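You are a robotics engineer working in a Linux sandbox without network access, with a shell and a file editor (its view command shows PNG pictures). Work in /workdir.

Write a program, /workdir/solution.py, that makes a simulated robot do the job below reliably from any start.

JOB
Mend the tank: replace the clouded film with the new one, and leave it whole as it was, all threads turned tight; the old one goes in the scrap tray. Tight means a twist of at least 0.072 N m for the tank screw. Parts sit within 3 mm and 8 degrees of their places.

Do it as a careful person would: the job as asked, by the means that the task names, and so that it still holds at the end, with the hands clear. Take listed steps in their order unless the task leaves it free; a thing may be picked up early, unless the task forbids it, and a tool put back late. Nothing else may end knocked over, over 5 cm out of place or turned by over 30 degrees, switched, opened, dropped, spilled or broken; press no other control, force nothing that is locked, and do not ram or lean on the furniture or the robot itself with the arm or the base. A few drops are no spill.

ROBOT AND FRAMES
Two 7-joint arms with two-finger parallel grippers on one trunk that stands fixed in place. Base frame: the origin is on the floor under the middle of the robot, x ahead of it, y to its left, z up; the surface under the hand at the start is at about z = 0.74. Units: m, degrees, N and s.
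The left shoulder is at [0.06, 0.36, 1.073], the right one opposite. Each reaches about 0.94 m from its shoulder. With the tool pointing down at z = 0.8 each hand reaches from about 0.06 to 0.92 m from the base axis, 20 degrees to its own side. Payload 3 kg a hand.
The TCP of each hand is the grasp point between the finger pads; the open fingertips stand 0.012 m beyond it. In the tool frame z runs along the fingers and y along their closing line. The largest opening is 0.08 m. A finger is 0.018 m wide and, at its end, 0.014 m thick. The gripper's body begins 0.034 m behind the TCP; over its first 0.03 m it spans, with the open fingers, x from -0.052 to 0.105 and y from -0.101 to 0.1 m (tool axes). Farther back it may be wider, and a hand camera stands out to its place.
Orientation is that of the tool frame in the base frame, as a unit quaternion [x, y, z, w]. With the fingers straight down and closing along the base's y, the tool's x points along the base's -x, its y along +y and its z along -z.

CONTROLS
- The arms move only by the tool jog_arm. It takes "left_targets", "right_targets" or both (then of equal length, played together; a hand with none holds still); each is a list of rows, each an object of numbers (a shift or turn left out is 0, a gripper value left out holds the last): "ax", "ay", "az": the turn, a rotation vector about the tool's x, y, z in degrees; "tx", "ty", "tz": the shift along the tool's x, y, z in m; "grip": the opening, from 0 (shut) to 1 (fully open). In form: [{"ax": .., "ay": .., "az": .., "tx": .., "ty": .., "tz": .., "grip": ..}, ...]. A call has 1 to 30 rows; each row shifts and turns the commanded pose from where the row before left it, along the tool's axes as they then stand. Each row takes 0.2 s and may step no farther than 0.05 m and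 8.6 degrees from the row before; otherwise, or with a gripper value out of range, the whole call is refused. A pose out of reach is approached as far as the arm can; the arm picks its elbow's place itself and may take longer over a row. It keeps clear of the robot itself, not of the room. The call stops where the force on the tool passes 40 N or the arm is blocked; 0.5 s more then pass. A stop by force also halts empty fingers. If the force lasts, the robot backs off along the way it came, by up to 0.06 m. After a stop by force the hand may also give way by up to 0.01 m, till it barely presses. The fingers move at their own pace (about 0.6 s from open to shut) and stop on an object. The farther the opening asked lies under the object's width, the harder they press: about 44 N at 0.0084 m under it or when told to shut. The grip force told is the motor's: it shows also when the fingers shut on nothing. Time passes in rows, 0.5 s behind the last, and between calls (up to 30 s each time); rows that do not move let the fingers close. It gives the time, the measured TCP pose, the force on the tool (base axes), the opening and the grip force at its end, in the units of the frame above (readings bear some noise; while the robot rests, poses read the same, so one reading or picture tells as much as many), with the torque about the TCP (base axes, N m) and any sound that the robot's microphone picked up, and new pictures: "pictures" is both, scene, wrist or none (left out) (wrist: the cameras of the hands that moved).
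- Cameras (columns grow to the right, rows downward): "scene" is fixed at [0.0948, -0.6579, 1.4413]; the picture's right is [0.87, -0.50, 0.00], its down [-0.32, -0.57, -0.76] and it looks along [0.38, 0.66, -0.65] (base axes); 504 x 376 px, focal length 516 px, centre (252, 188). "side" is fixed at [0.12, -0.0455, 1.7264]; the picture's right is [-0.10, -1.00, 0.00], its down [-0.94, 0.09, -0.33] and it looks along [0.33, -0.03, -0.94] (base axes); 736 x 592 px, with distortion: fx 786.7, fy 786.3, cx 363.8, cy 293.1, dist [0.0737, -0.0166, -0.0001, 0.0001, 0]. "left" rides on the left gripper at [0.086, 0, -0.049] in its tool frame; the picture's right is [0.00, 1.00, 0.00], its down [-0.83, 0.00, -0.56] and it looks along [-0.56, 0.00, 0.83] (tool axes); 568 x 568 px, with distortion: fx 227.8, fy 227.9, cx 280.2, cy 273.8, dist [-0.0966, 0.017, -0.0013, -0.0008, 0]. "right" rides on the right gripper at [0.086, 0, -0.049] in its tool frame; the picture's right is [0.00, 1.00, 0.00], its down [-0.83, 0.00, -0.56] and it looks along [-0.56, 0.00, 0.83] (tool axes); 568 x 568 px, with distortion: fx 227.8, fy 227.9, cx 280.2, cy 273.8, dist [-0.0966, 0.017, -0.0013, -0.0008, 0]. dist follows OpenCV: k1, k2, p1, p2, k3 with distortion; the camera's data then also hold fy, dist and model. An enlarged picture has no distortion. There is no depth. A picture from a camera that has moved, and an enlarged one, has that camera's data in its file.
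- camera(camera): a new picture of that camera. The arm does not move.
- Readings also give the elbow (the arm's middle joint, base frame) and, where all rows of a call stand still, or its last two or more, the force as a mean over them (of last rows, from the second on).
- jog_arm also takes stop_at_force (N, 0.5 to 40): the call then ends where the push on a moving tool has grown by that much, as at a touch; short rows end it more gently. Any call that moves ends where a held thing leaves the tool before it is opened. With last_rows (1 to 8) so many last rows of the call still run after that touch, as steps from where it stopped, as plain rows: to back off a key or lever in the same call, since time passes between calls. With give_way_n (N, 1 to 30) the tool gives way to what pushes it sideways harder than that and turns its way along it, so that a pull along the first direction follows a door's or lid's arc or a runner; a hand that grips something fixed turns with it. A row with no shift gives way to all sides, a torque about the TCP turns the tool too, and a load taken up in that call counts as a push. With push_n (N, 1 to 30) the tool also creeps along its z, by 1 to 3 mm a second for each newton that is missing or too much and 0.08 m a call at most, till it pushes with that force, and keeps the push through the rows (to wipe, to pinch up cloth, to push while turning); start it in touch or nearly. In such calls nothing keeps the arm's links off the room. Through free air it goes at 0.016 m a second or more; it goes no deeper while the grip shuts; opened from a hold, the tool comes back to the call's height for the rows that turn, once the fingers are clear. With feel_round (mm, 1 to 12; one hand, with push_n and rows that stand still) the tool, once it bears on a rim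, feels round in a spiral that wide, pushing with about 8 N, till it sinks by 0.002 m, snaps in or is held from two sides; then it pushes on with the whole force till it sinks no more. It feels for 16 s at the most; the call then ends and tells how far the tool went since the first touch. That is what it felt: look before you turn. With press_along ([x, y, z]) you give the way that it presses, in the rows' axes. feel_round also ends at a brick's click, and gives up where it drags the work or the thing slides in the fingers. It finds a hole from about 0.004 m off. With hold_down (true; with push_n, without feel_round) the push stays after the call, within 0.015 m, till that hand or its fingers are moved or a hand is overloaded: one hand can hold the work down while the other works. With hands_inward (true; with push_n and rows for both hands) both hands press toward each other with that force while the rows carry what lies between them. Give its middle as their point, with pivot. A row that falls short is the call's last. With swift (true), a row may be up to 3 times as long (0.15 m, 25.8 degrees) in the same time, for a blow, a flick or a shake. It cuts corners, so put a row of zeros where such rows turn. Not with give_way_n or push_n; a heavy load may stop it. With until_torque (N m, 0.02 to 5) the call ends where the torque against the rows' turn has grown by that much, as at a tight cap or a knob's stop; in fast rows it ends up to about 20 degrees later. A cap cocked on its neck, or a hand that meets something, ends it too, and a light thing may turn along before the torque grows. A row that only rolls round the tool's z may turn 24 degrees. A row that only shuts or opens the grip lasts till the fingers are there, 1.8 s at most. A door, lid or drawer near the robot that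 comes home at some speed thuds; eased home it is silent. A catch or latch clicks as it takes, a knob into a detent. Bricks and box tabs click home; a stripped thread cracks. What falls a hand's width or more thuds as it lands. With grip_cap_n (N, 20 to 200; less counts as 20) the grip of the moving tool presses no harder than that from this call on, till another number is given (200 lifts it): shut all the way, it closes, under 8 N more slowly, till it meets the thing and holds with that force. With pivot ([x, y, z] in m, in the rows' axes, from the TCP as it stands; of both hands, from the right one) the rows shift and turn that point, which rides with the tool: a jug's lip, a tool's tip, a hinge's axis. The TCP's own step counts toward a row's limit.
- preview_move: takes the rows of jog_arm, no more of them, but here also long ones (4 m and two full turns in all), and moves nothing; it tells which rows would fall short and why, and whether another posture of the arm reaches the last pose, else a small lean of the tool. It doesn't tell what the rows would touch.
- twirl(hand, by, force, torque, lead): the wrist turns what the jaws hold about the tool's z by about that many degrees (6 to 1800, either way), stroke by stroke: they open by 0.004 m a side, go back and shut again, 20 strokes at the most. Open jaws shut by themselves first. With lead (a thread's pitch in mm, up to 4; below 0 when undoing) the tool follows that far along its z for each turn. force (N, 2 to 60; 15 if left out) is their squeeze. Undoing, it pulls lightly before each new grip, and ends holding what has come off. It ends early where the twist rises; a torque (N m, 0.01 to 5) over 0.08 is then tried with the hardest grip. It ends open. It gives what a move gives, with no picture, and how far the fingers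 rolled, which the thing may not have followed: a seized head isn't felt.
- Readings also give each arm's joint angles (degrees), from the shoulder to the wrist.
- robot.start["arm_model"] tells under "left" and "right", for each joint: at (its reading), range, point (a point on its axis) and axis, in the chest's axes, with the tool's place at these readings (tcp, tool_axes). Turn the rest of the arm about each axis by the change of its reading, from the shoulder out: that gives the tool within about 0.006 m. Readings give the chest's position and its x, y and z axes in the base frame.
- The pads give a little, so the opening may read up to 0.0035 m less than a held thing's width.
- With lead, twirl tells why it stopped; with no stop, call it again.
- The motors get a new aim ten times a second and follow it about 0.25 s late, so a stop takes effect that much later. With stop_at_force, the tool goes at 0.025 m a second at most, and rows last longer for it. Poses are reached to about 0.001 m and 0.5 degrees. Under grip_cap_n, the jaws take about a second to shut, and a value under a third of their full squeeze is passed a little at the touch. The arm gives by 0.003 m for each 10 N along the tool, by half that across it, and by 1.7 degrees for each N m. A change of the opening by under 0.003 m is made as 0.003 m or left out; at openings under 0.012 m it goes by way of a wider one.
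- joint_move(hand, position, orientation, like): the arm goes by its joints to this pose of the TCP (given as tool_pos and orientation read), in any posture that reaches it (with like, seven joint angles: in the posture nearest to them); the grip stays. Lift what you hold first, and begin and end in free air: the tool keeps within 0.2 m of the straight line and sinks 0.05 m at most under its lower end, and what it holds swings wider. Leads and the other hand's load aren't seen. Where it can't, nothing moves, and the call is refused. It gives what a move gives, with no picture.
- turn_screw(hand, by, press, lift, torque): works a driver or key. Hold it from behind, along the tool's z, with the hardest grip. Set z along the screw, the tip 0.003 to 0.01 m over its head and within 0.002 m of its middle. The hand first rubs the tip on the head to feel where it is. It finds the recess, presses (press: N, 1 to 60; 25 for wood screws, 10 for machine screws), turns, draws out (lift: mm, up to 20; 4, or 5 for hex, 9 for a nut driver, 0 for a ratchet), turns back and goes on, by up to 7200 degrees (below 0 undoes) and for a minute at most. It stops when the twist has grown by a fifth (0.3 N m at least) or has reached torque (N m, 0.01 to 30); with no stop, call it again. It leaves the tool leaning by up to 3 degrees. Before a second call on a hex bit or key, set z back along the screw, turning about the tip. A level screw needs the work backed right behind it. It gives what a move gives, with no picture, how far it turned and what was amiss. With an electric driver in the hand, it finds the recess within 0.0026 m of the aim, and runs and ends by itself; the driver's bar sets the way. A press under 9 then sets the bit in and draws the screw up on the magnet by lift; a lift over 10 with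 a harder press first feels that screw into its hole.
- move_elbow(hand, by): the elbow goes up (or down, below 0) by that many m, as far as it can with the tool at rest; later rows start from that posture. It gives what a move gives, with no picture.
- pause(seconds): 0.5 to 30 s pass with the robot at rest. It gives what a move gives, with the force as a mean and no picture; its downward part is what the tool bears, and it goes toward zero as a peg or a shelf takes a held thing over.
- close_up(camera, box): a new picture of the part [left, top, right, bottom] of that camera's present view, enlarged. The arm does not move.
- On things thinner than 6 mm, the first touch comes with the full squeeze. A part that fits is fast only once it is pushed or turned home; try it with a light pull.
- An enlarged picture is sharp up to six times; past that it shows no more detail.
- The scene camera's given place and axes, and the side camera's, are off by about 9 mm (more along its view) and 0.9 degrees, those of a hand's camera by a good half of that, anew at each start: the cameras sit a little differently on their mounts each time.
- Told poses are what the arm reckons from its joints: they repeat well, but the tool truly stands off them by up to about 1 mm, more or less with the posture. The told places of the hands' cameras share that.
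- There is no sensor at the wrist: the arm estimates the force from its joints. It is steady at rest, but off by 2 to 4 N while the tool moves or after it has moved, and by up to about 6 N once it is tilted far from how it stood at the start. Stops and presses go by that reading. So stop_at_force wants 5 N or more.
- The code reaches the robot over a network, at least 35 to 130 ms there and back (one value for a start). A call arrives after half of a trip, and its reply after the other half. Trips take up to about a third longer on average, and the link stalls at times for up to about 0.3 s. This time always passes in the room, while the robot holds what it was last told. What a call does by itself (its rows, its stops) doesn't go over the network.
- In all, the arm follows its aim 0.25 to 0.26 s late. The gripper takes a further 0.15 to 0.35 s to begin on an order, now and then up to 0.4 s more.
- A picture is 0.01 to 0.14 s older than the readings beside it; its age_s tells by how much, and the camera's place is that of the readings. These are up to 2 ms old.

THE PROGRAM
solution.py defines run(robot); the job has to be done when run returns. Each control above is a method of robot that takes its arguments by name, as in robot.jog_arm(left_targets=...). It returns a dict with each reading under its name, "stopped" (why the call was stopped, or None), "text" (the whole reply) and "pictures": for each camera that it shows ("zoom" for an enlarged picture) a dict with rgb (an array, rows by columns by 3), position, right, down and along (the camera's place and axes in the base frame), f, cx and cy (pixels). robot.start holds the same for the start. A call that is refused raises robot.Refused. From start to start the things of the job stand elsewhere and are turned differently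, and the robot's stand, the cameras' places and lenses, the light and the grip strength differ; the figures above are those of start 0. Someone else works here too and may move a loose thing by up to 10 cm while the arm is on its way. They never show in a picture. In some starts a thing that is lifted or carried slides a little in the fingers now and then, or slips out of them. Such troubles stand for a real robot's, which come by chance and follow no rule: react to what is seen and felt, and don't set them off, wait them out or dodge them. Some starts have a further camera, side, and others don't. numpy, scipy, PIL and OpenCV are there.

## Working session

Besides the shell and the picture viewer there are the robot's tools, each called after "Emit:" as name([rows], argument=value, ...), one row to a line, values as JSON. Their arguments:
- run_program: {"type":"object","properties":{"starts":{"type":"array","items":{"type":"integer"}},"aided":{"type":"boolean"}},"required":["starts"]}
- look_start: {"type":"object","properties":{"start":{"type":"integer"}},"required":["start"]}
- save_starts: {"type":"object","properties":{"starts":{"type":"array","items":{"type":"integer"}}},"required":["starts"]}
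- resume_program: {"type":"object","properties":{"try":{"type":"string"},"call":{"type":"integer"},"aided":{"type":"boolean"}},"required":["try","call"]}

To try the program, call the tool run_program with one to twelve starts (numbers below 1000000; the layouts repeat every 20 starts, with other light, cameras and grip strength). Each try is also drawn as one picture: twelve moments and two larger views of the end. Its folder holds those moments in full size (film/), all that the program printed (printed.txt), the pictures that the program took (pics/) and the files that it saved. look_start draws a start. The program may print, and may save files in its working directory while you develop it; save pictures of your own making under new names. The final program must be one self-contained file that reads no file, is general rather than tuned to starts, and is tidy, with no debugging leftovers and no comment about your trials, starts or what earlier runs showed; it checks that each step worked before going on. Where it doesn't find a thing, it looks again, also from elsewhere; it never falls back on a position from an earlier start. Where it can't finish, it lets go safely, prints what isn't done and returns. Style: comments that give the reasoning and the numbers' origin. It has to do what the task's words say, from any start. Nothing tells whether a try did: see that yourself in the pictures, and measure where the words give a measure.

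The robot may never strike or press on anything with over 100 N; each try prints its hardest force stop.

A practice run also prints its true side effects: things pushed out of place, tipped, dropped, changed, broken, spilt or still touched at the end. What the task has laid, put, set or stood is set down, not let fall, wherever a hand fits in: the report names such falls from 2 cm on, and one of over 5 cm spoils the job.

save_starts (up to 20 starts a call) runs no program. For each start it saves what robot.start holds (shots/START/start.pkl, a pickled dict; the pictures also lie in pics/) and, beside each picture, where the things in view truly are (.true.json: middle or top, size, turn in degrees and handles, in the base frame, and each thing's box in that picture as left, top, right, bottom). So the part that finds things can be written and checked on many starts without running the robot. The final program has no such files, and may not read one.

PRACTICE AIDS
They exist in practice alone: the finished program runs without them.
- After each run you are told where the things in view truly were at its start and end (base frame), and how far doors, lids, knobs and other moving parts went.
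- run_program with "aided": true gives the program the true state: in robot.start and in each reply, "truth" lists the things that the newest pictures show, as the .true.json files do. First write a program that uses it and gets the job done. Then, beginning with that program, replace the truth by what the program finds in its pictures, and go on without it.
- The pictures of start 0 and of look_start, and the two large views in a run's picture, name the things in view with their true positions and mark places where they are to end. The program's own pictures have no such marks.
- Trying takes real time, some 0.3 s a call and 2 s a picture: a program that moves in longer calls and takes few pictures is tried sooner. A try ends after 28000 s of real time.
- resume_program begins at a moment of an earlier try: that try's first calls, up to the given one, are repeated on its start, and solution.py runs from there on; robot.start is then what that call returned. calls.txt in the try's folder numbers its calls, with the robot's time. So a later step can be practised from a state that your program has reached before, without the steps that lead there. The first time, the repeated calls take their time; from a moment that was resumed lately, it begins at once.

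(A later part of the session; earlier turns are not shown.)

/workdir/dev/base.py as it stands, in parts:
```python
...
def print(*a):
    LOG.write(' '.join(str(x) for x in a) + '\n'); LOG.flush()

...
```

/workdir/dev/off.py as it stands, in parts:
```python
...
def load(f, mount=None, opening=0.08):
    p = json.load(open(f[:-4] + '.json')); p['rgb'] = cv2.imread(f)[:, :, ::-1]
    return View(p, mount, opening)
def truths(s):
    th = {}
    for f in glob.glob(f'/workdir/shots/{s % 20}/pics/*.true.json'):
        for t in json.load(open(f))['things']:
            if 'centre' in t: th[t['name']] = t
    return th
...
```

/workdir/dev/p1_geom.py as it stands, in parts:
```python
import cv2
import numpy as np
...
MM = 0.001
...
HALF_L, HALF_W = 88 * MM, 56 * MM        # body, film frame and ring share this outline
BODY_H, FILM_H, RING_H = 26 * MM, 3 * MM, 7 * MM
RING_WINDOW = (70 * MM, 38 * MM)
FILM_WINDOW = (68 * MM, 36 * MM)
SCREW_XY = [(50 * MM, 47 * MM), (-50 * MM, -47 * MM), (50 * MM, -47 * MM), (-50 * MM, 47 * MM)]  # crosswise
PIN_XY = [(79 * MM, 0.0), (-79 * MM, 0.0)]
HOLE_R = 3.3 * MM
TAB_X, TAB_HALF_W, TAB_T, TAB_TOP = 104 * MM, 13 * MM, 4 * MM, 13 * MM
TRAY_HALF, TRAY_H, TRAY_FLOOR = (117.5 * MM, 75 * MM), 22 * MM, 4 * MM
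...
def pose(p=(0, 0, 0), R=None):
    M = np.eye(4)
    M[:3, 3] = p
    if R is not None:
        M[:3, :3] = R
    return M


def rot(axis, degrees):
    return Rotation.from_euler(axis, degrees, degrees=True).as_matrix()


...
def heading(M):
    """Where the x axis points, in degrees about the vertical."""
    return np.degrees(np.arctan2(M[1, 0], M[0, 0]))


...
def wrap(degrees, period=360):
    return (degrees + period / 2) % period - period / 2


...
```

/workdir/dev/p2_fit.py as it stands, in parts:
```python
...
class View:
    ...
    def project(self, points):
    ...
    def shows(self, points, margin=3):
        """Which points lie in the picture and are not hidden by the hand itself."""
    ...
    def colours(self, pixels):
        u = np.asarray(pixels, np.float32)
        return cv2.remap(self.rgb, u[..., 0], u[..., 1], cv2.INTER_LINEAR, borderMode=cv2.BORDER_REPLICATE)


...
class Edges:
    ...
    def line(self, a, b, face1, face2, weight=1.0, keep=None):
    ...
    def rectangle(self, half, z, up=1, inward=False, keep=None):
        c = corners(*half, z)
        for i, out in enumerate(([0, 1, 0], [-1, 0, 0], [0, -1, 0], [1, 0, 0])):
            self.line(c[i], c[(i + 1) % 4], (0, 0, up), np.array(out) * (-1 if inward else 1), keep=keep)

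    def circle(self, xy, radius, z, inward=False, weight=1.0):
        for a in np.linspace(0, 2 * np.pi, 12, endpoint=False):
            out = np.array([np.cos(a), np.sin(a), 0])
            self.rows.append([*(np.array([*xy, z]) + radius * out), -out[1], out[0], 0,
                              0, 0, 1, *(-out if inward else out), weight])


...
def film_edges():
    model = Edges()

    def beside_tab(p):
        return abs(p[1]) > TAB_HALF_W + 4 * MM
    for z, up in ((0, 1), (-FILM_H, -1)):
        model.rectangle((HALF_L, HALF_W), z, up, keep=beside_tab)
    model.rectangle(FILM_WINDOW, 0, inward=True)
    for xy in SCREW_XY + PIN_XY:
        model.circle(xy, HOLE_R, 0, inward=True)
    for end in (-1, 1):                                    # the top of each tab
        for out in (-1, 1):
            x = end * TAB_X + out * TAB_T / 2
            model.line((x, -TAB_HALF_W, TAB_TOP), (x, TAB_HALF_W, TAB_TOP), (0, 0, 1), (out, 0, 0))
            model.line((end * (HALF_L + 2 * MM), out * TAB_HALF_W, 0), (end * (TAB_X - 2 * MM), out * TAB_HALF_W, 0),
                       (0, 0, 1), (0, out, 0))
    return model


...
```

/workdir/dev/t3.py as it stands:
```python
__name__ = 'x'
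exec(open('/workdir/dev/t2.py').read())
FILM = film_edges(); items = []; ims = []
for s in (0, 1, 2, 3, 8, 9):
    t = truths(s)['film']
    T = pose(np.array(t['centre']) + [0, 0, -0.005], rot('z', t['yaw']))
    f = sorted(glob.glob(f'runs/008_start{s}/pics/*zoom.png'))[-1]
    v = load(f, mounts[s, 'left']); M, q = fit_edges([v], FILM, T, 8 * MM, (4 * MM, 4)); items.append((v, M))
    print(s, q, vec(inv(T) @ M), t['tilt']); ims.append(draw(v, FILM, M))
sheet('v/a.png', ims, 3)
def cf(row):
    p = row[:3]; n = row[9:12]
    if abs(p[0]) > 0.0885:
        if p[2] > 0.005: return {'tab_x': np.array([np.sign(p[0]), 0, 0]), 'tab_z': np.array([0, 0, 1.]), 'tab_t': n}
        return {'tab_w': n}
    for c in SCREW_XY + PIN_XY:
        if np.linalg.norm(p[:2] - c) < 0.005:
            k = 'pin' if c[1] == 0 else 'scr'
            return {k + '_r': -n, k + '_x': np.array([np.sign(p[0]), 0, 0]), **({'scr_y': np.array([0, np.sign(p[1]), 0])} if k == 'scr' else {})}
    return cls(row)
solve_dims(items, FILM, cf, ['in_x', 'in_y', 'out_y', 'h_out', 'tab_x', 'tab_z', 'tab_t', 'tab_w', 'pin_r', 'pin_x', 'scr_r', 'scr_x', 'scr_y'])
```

View /workdir/v/a.png

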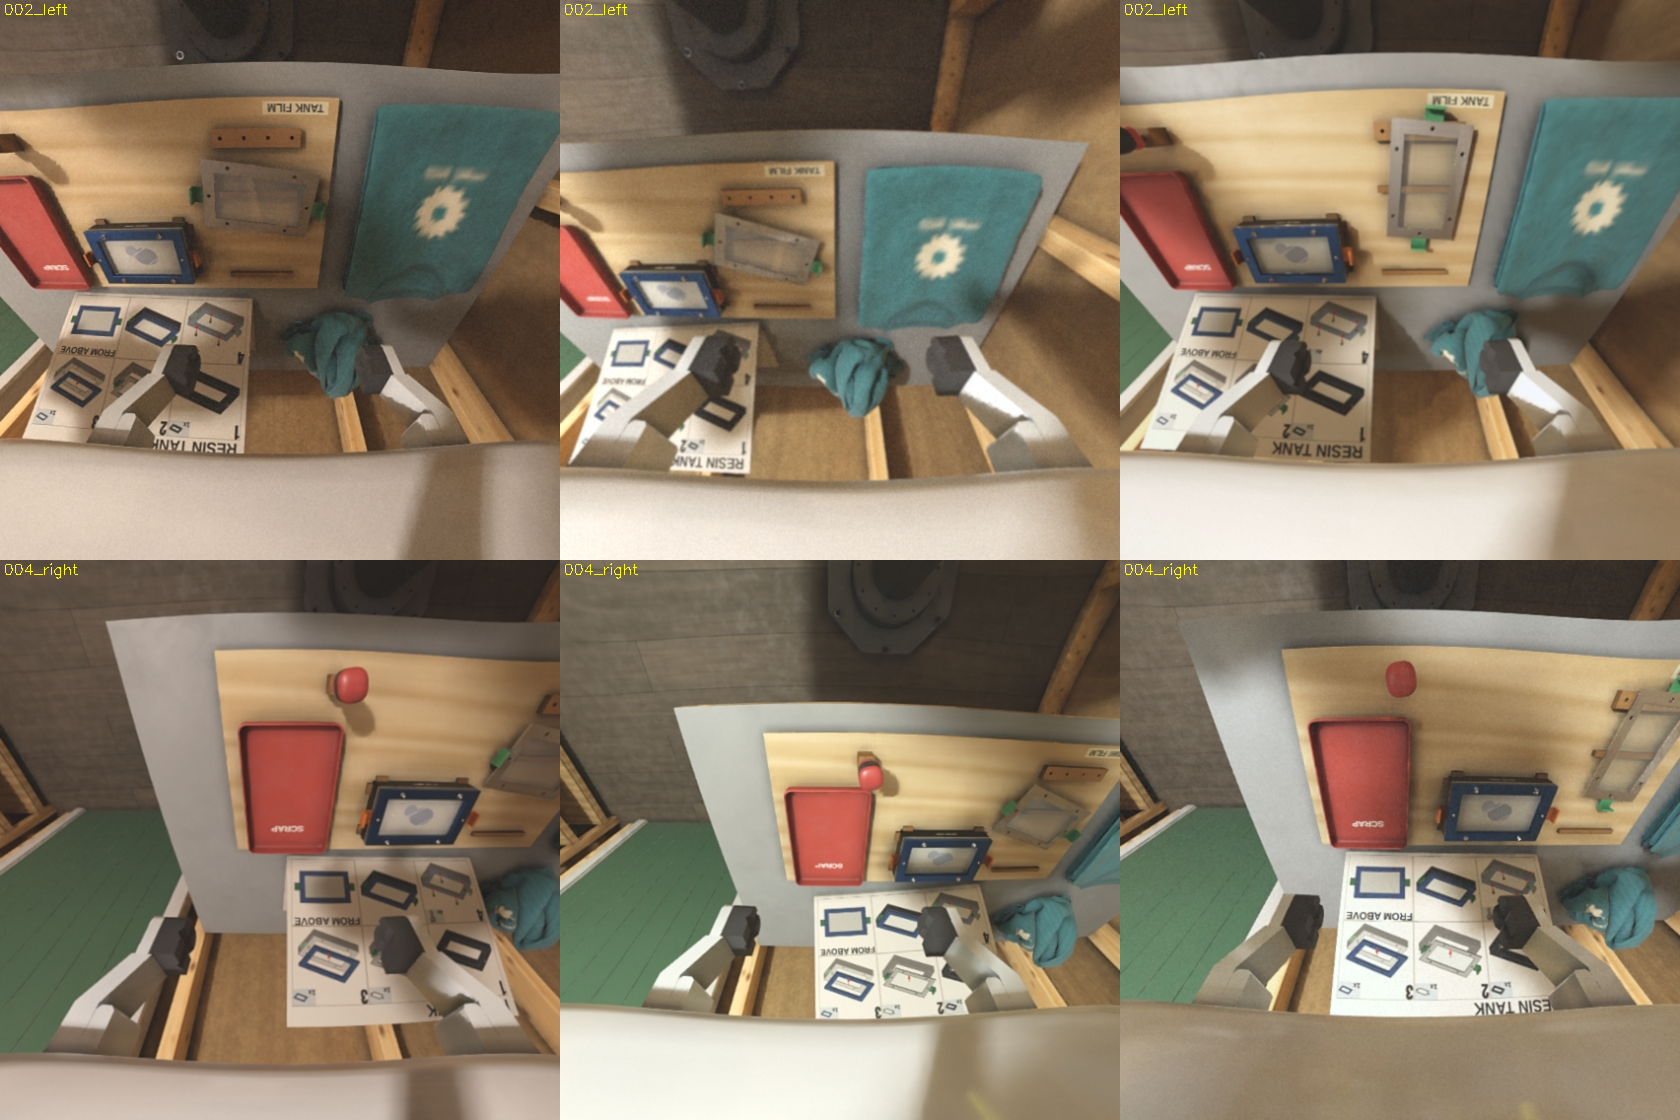

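```bash
cd /workdir; python - <<'E'
import re
s=open('dev/p1_geom.py').read()
s=s.replace("HOLE_R = 3.3 * MM","HOLE_R = 2.9 * MM").replace("FILM_WINDOW = (68 * MM, 36 * MM)","FILM_WINDOW = (69 * MM, 37 * MM)")
open('dev/p1_geom.py','w').write(s)
s=open('dev/p2_fit.py').read()
s=s.replace("""    for z, up in ((0, 1), (-FILM_H, -1)):
        model.rectangle((HALF_L, HALF_W), z, up, keep=beside_tab)
""","""    model.rectangle((HALF_L, HALF_W), 0, keep=beside_tab)
""")
open('dev/p2_fit.py','w').write(s)
E
sed -i "s/'out_y', 'h_out', 'tab_x'/'out_y', 'tab_x'/" dev/t3.py; python dev/t3.py
```

```text
0 0.8830645161290323 [-0.57  1.41  0.53  6.61  0.98  0.4 ] 7
1 0.6995967741935484 [ 0.41 -1.94  0.35 -5.21 -2.11 -0.33] 5
2 0.8064516129032258 [ 0.81 -0.5   1.44  0.08 -1.55  0.14] 1
3 0.7479838709677419 [ 0.33 -0.36  0.48  0.13 -0.37  0.08] 0
8 0.7641129032258065 [-1.12  0.74  0.77 -2.14  4.16  0.63] 4
9 0.8185483870967742 [-1.42 -0.19  0.48  1.05  0.44 -0.19] 1
{'in_x': (np.float64(0.12), 223), 'in_y': (np.float64(0.47), 445), 'out_y': (np.float64(0.07), 827), 'tab_x': (np.float64(-0.05), 231), 'tab_z': (np.float64(-0.12), 231), 'tab_t': (np.float64(-0.08), 231), 'tab_w': (np.float64(0.08), 96), 'pin_r': (np.float64(-0.13), 144), 'pin_x': (np.float64(-0.05), 137), 'scr_r': (np.float64(-0.1), 282), 'scr_x': (np.float64(-0.02), 263), 'scr_y': (np.float64(-0.02), 265)}
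```

View /workdir/v/a.png

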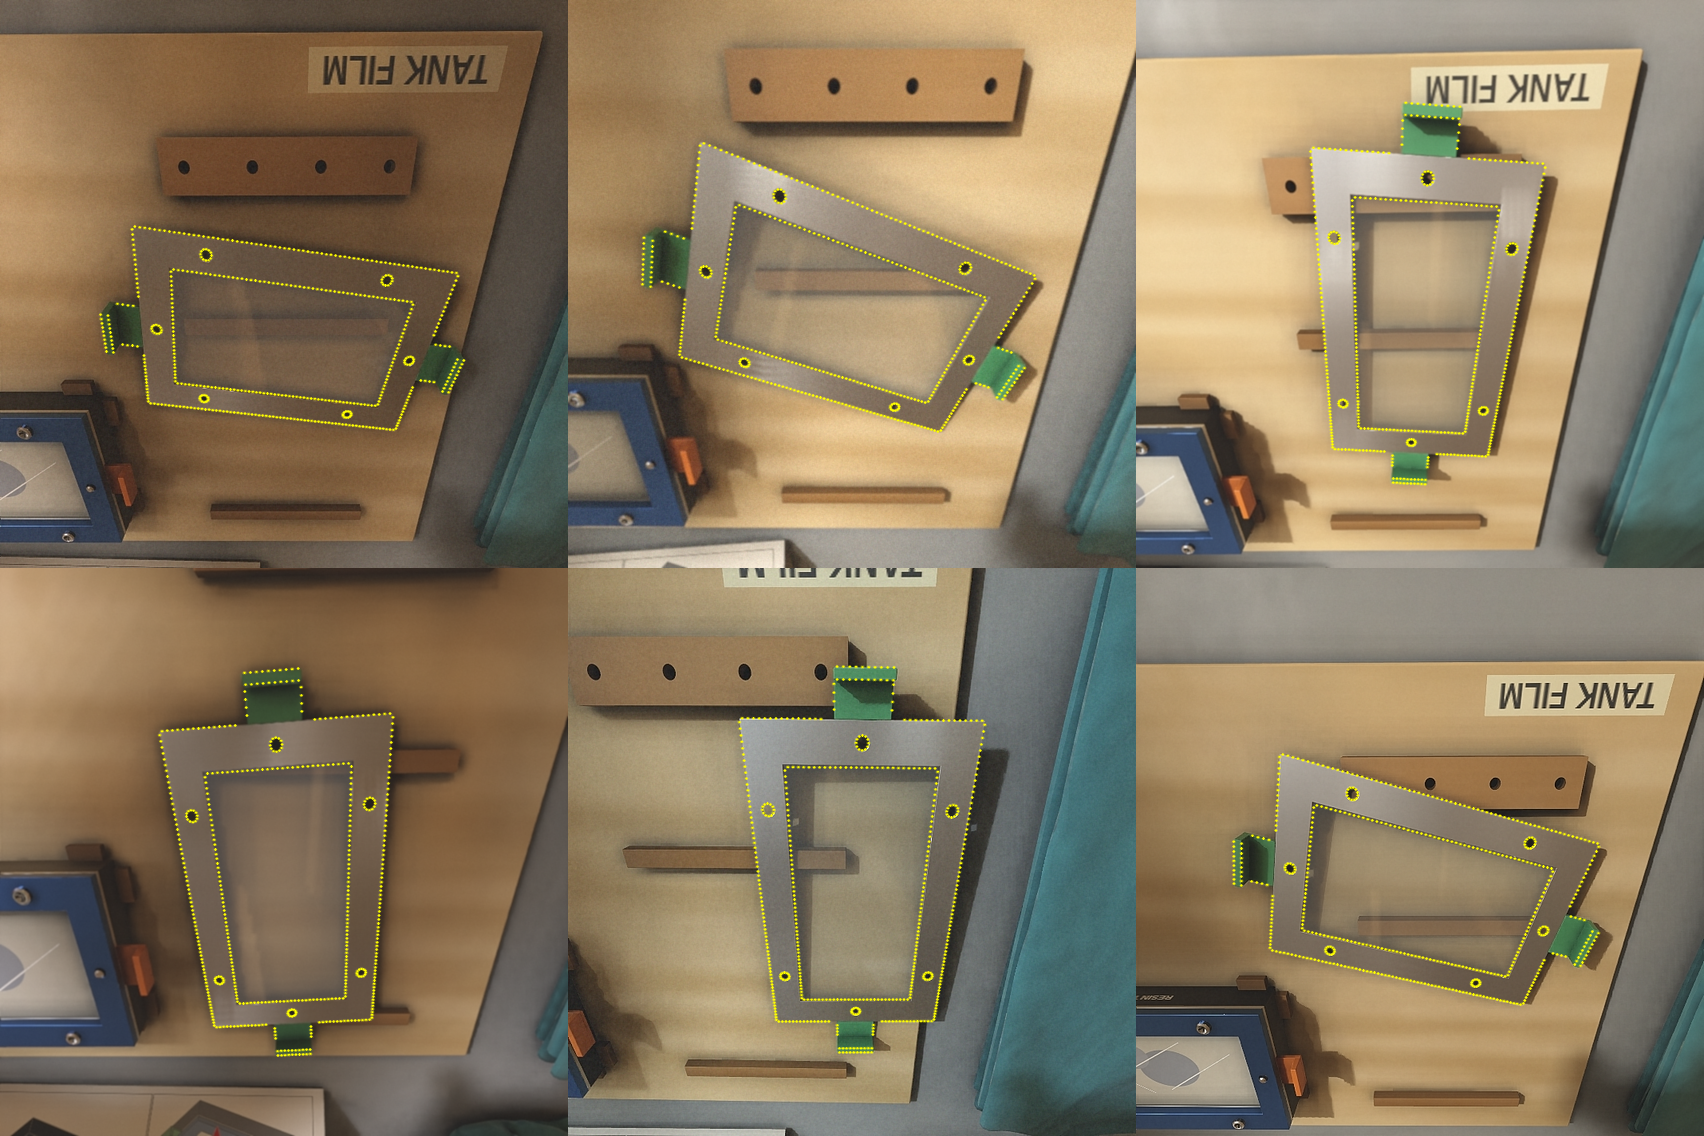

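```bash
cd /workdir; sed -i 's/FILM_WINDOW = (69 \* MM, 37 \* MM)/FILM_WINDOW = (70 * MM, 38 * MM)/; s/HOLE_R = 2.9/HOLE_R = 2.8/' dev/p1_geom.py; python dev/t3.py
cat > dev/p3_find.py <<'E'
# ---------------------------------------------------------------------------
# Finding the parts by their colour, roughly, anywhere in a picture
# ---------------------------------------------------------------------------
CELL = 2.5 * MM


def plan(view, z, centre=(0.5, 0.0), half=(0.4, 0.65)):
    """The picture laid out on the level plane at height z: points, colours, and which are seen."""
    x, y = (c + np.arange(-h, h, CELL) for c, h in zip(centre, half))
    points = np.stack(np.meshgrid(x, y, [z], indexing='ij'), -1)[:, :, 0]
    return points, view.colours(view.project(points)), view.shows(points)


def find_shape(view, hue, threshold, z, half, window=None):
    """The level pose of a coloured rectangle or frame, and how well it matches (1 at best).

    The colour must fill the shape and end at its edge, which rules out the leaflet's
    smaller drawings and other things of the same colour."""
    points, rgb, seen = plan(view, z)
    mask = ((hue(rgb) > threshold) & seen).astype(np.float32)
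    band = 15 * MM
    size = int(np.hypot(half[0] + band, half[1] + band) / CELL) + 1
    grid = np.stack(np.mgrid[-size:size + 1, -size:size + 1], -1) * CELL
    best = (-1.0, None)
    for turn in range(0, 180, 3):
        local = np.abs(grid @ rot('z', turn)[:2, :2])
        shape = (local < half).all(-1)
        if window:
            shape &= (local > window).any(-1)
        around = (local < np.add(half, band)).all(-1) & ~shape
        score = cv2.filter2D(mask, -1, (shape / shape.sum() - around / around.sum()).astype(np.float32),
                             borderType=cv2.BORDER_CONSTANT)
        at = np.unravel_index(score.argmax(), score.shape)
        if score[at] > best[0]:
            best = (float(score[at]), pose(points[at], rot('z', turn)))
    return best[1], best[0]


def find_tabs(view, hue, threshold, z):
    """Level poses of a film, from pairs of coloured spots as far apart as its tabs; likeliest first."""
    points, rgb, seen = plan(view, z + TAB_TOP / 2)
    value = hue(rgb)
    count, labels = cv2.connectedComponents(((value > threshold) & seen).astype(np.uint8))
    spots = []
    for label in range(1, count):
        spot = labels == label
        area = spot.sum() * CELL ** 2
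        # A tab covers 26 x 18 mm; seen at a slant, its upright hides part of that or adds to it.
        if 120 * MM ** 2 < area < 1300 * MM ** 2:
            spots.append((points[spot].mean(0), area * np.median(value[spot] - threshold)))
    pairs = []
    for (a, mass_a), (b, mass_b) in combinations(spots, 2):
        miss = abs(np.linalg.norm(a - b) - 2 * (TAB_X - 4 * MM))
        if miss < 30 * MM:
            M = pose((*(a + b)[:2] / 2, z), rot('z', np.degrees(np.arctan2(*(a - b)[1::-1]))))
            pairs.append((min(mass_a, mass_b) / (miss + 15 * MM), M))
    return [M for _, M in sorted(pairs, key=lambda p: -p[0])]
E
sed -i 's/^import cv2$/from itertools import combinations\n\nimport cv2/' dev/p1_geom.py
cat > dev/t4.py <<'E'
exec(open('/workdir/dev/off.py').read())
def hue_at(v, hue, P):
    return np.round(np.median(hue(v.colours(v.project(np.array(P))[None]))), 2) if v.shows(np.array(P)).all() else None
files = [(s, f) for s in (0,1,2,3,8,9) for f in (f'runs/008_start{s}/pics/002_left.png', f'runs/008_start{s}/pics/004_right.png')]
files += [(s, f'shots/{s}/pics/000_{h}.png') for s in range(20) for h in ('left', 'right')]
for s, f in files:
    v = load(f); th = truths(s); t = time.time()
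    R, q = find_shape(v, blueness, 0.3, 0.786, (HALF_L, HALF_W), RING_WINDOW)
    T, qt = find_shape(v, redness, 0.45, 0.765, TRAY_HALF)
    F = find_tabs(v, greenness, 0.17, 0.76); O = find_tabs(v, orangeness, 0.55, 0.778)
    def err(M, n): return np.round(np.r_[(M[:2, 3] - th[n]['centre'][:2]) * 1000, wrap(heading(M) - th[n]['yaw'] + (90 if n == 'scrap tray' else 0), 180)]).astype(int)
    print(s, f[-9:-4], 'ring %.2f' % q, err(R, 'blue clamp ring'), 'tray %.2f' % qt, err(T, 'scrap tray'), 'film', [err(M, 'film').tolist() for M in F], 'old', [err(M, 'clouded film').tolist() for M in O], '%.1f' % (time.time() - t))
E
python dev/t4.py
```

```text
0 0.922 [-0.66  1.16  0.52  6.53  0.79  0.42] 7
1 0.872 [ 0.43 -2.01  0.43 -5.16 -1.92 -0.27] 5
2 0.948 [ 0.85 -0.47  1.09 -0.16 -1.17  0.19] 1
3 0.968 [ 0.31 -0.28  0.35 -0.13 -0.34  0.06] 0
8 0.958 [-1.1   0.64  0.61 -1.88  4.07  0.61] 4
9 0.976 [-1.61 -0.21  0.18  0.77  0.14 -0.14] 1
{'in_x': (np.float64(0.04), 318), 'in_y': (np.float64(0.04), 651), 'out_y': (np.float64(0.07), 832), 'tab_x': (np.float64(-0.01), 229), 'tab_z': (np.float64(-0.31), 229), 'tab_t': (np.float64(-0.08), 229), 'tab_w': (np.float64(0.08), 96), 'pin_r': (np.float64(-0.02), 143), 'pin_x': (np.float64(-0.06), 133), 'scr_r': (np.float64(0.01), 281), 'scr_x': (np.float64(-0.03), 268), 'scr_y': (np.float64(-0.03), 264)}
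0 _left ring 0.39 [-2 15  0] tray 0.72 [ 3 17 -3] film [] old [] 5.3
0 right ring 0.04 [-7 -8  0] tray 0.82 [5 5 3] film [] old [[1, 9, 0]] 5.0
1 _left ring 0.69 [-15   2   0] tray 0.60 [-5  5 -6] film [[-17, -1, 1]] old [] 4.8
1 right ring 0.41 [-2  0  0] tray 0.90 [0 0 0] film [[2, -9, 0]] old [] 5.0
2 _left ring 0.64 [-5  5  3] tray 0.85 [ 3  5 -3] film [[-4, -1, 1]] old [] 5.6
2 right ring 0.25 [-12   2   3] tray 0.93 [-7 10  0] film [] old [] 5.1
3 _left ring 0.68 [-2 10  3] tray 0.59 [ 8 15 -3] film [[-1, 4, 1]] old [] 5.4
3 right ring 0.47 [-2  0  0] tray 0.86 [3 2 3] film [[-1, 3, 1]] old [] 4.8
8 _left ring 0.74 [-7  7 -3] tray 0.57 [ 0 15 -6] film [[-4, 5, 1]] old [] 4.8
8 right ring 0.41 [ 3 12  0] tray 0.76 [ 8  7 -3] film [] old [] 4.7
9 _left ring 0.34 [-12   7   0] tray 0.89 [-5  7  0] film [[-6, 2, 0]] old [] 4.9
9 right ring 0.14 [-47 -38 -90] tray 0.89 [-7  0  0] film [[-4, -9, 0]] old [] 5.6
0 _left ring 0.66 [ 8 10  3] tray 0.03 [ 8 17  0] film [[82, 162, -33], [101, 138, -52]] old [] 5.6
0 right ring 0.12 [0 5 0] tray 0.80 [ 3  7 -3] film [] old [] 4.9
1 _left ring 0.78 [-12  -3   0] tray 0.17 [-10   5   0] film [[-14, -3, 0]] old [] 4.9
1 right ring 0.27 [-5 -5  3] tray 0.93 [3 2 0] film [[4, -9, 0]] old [] 4.8
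2 _left ring 0.63 [-2  5  0] tray 0.87 [3 2 0] film [[-4, -2, 0]] old [] 4.8
2 right ring 0.44 [-5  5  0] tray 0.90 [-5 10  0] film [] old [] 4.9
3 _left ring 0.58 [0 2 0] tray 0.00 [143 332   0] film [[3, 3, 0]] old [] 5.0
3 right ring 0.49 [0 0 0] tray 0.85 [3 2 3] film [[-2, -1, 2]] old [] 4.7
4 _left ring 0.73 [-2  2  3] tray 0.43 [3 2 0] film [[-2, -1, 0]] old [] 4.7
4 right ring 0.08 [ 120 -150  -84] tray 0.93 [-2  2  0] film [] old [] 4.7
5 _left ring 0.72 [ 8 12  3] tray 0.10 [ 8 25  0] film [[10, 6, 1]] old [] 4.6
5 right ring 0.17 [ 25 -30 -90] tray 0.77 [-2  2 -3] film [] old [] 4.6
6 _left ring 0.66 [ 5 10  3] tray 0.52 [13 15 -3] film [[136, 91, -81], [3, 7, 0]] old [] 5.0
6 right ring 0.53 [0 2 0] tray 0.85 [-2  2  0] film [] old [] 5.1
7 _left ring 0.78 [-10   5   0] tray 0.19 [-7  5  0] film [[-13, 5, 0]] old [] 4.7
7 right ring 0.29 [-10  -8   0] tray 0.73 [ 13 -13   3] film [] old [] 4.6
8 _left ring 0.67 [-5  7 -3] tray 0.01 [-2 25  0] film [[-3, 6, 1]] old [] 4.6
8 right ring 0.16 [173 -80  -3] tray 0.81 [ 0 10 -3] film [] old [] 4.6
9 _left ring 0.53 [-5  7  0] tray 0.78 [-2  5  0] film [[-2, 4, -1]] old [] 4.5
9 right ring 0.16 [ 165 -180   -3] tray 0.90 [-5  0  0] film [] old [] 4.5
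10 _left ring 0.84 [-2 -3  0] tray 0.12 [3 2 0] film [[-2, 0, 0]] old [] 5.1
10 right ring 0.16 [10 -3 -3] tray 0.56 [5 2 0] film [] old [] 4.6
11 _left ring 0.56 [-2 10  0] tray 0.54 [ 3 15 -3] film [] old [] 4.7
11 right ring 0.30 [ 5 -5  3] tray 0.69 [5 2 0] film [] old [] 4.6
12 _left ring 0.87 [-12   0   0] tray 0.13 [-10  -3   0] film [[-11, 2, -1]] old [] 4.6
12 right ring 0.36 [ 0 -3  0] tray 0.91 [8 0 0] film [] old [] 4.8
13 _left ring 0.48 [-5 -3  3] tray 0.86 [  3 -10   0] film [[-1, -10, 0]] old [] 4.9
13 right ring 0.16 [ 130 -215  -90] tray 0.83 [0 0 0] film [] old [] 5.3
14 _left ring 0.75 [ 8 -8  0] tray 0.64 [ 18 -13  -3] film [[8, -8, 0]] old [] 5.6
14 right ring 0.20 [-10   0   0] tray 0.94 [-2  0  0] film [[-1, -5, -1]] old [] 5.6
15 _left ring 0.88 [ 3 -5  0] tray 0.04 [ 3 -3  0] film [] old [] 6.0
15 right ring 0.24 [-2  0  0] tray 0.76 [-2  0  0] film [] old [] 5.8
16 _left ring 0.79 [ 3 -3  0] tray 0.17 [3 2 0] film [[1, -2, 0], [365, 181, -55], [370, 172, -51]] old [] 5.2
16 right ring 0.39 [  3 -10   0] tray 0.82 [ 5 -8  0] film [[298, -194, -62]] old [] 5.7
17 _left ring 0.81 [ 5  5 -3] tray 0.15 [5 7 0] film [[6, 2, 0]] old [] 5.6
17 right ring 0.51 [ 3 -3  0] tray 0.84 [ 8 -3  0] film [] old [] 5.7
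18 _left ring 0.75 [-7 -3 -3] tray 0.29 [-5  7  0] film [[-7, -4, 0]] old [] 5.7
18 right ring 0.22 [-5 -5  0] tray 0.73 [10 -8 -3] film [] old [] 6.0
19 _left ring 0.82 [ 3 -5  0] tray 0.51 [ 8 -8  0] film [[-3, -3, 0]] old [] 5.2
19 right ring 0.35 [ 5 -5 -3] tray 0.85 [5 0 0] film [[4, -19, -2]] old [] 5.3
```

```bash
cd /workdir; cat > dev/t5.py <<'E'
exec(open('/workdir/dev/off.py').read())
def chroma(rgb):
    l = np.log(rgb + 8); return np.stack([l[..., 0] - l[..., 1], l[..., 2] - l[..., 1]], -1)
import matplotlib; matplotlib.use('Agg'); import matplotlib.pyplot as plt
fig, ax = plt.subplots(1, 2, figsize=(18, 9))
for s in range(20):
  for h in ('left', 'right'):
    v = load(f'shots/{s}/pics/000_{h}.png'); th = truths(s)
    c = np.array(th['blue clamp ring']['centre']); c[2] = 0.786
    def area(p, r=0.012):
        g = np.stack(np.meshgrid(np.linspace(-r, r, 15), np.linspace(-r, r, 15), [0]), -1)[:, :, 0] + p
        if not v.shows(g).all(): return None
        return v.colours(v.project(g)).reshape(-1, 3)
    def top(p, hue, r=0.016, frac=0.12):
        a = area(p, r)
        if a is None: return None
        return a[np.argsort(-hue(a))[:int(len(a) * frac)]]
    f = th['film']; d = rot('z', f['yaw'])[:, 0]
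    items = dict(wood=area(c + [-0.15, 0, -0.037], 0.04), ring=top(c + [-0.047, 0.02, 0], blueness), ring2=top(c + [0.047, 0.02, 0], blueness), tray=area(c + [-0.03, -0.23, -0.033]), 
        g1=top(np.array(f['centre']) + d * 0.1, greenness), g2=top(np.array(f['centre']) - d * 0.1, greenness), o1=top(c + [0, 0.1, 0], orangeness, frac=.06), o2=top(c + [0, -0.1, 0], orangeness, frac=.06), table=area(c + [-0.27, 0, -0.046]), shirt=area(np.array(th['folded teal t-shirt']['centre']) + [0.02, -0.1, 0]) if 'folded teal t-shirt' in th else None)
    col = dict(wood='tan', ring='b', ring2='b', tray='r', g1='g', g2='g', o1='orange', o2='orange', table='grey', shirt='teal')
    ch = {k: np.median(chroma(a), 0) for k, a in items.items() if a is not None}
    for k, x in ch.items():
        ax[0].plot(*x, 'o' if h == 'left' else 's', color=col[k])
        if 'wood' in ch: ax[1].plot(*(x - ch['wood']), 'o' if h == 'left' else 's', color=col[k])
for a in ax: a.grid(); a.set_xlabel('r-g'); a.set_ylabel('b-g')
plt.tight_layout(); plt.savefig('v/a.png', dpi=80)
E
python dev/t5.py
```

```text
Traceback (most recent call last):
  File "/workdir/dev/t5.py", line 4, in <module>
    import matplotlib; matplotlib.use('Agg'); import matplotlib.pyplot as plt
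    ^^^^^^^^^^^^^^^^^
ModuleNotFoundError: No module named 'matplotlib'
```

View /workdir/v/a.png

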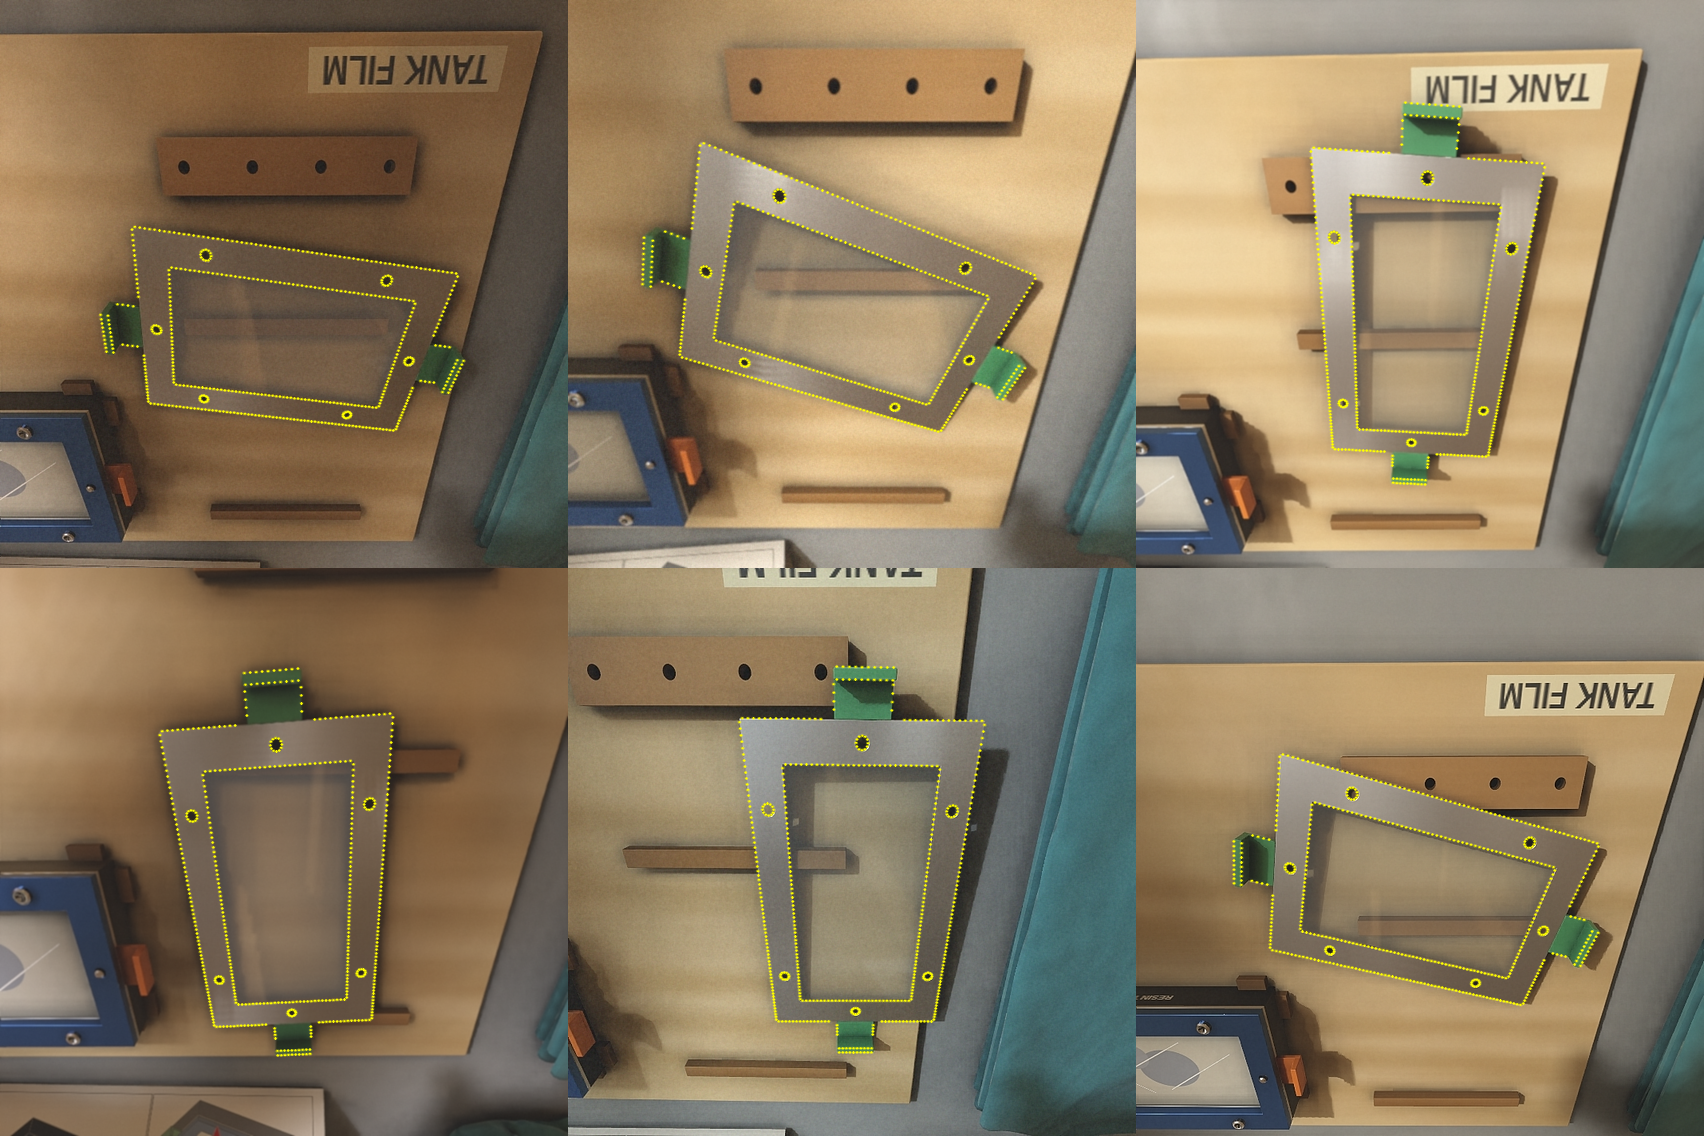

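```bash
cd /workdir; python - <<'E'
s=open('dev/t5.py').read()
s=s.replace("import matplotlib; matplotlib.use('Agg'); import matplotlib.pyplot as plt\nfig, ax = plt.subplots(1, 2, figsize=(18, 9))","""im = np.full((700, 1400, 3), 255, np.uint8)
COL = dict(tan=(120,170,210), b=(255,0,0), r=(0,0,255), g=(0,180,0), orange=(0,130,255), grey=(128,128,128), teal=(160,160,0))
def px(k, x): return (int(350 + 700*k + x[0]*250), int(350 - x[1]*250))
for k in (0,1):
    for t in np.arange(-1.25,1.3,.25):
        c = (0,0,0) if t == 0 else (220,220,220)
        cv2.line(im, px(k,(t,-1.3)), px(k,(t,1.3)), c); cv2.line(im, px(k,(-1.3,t)), px(k,(1.3,t)), c)
def dot(k, x, h, c): cv2.circle(im, px(k, x), 4, COL[c], -1 if h == 'left' else 1)""")
s=s.replace("ax[0].plot(*x, 'o' if h == 'left' else 's', color=col[k])","dot(0, x, h, col[k])").replace("ax[1].plot(*(x - ch['wood']), 'o' if h == 'left' else 's', color=col[k])","dot(1, x - ch['wood'], h, col[k])")
s=s[:s.index("for a in ax")]+"cv2.imwrite('v/a.png', im)\n"
open('dev/t5.py','w').write(s)
E
python dev/t5.py
```

```text
(no output)
```

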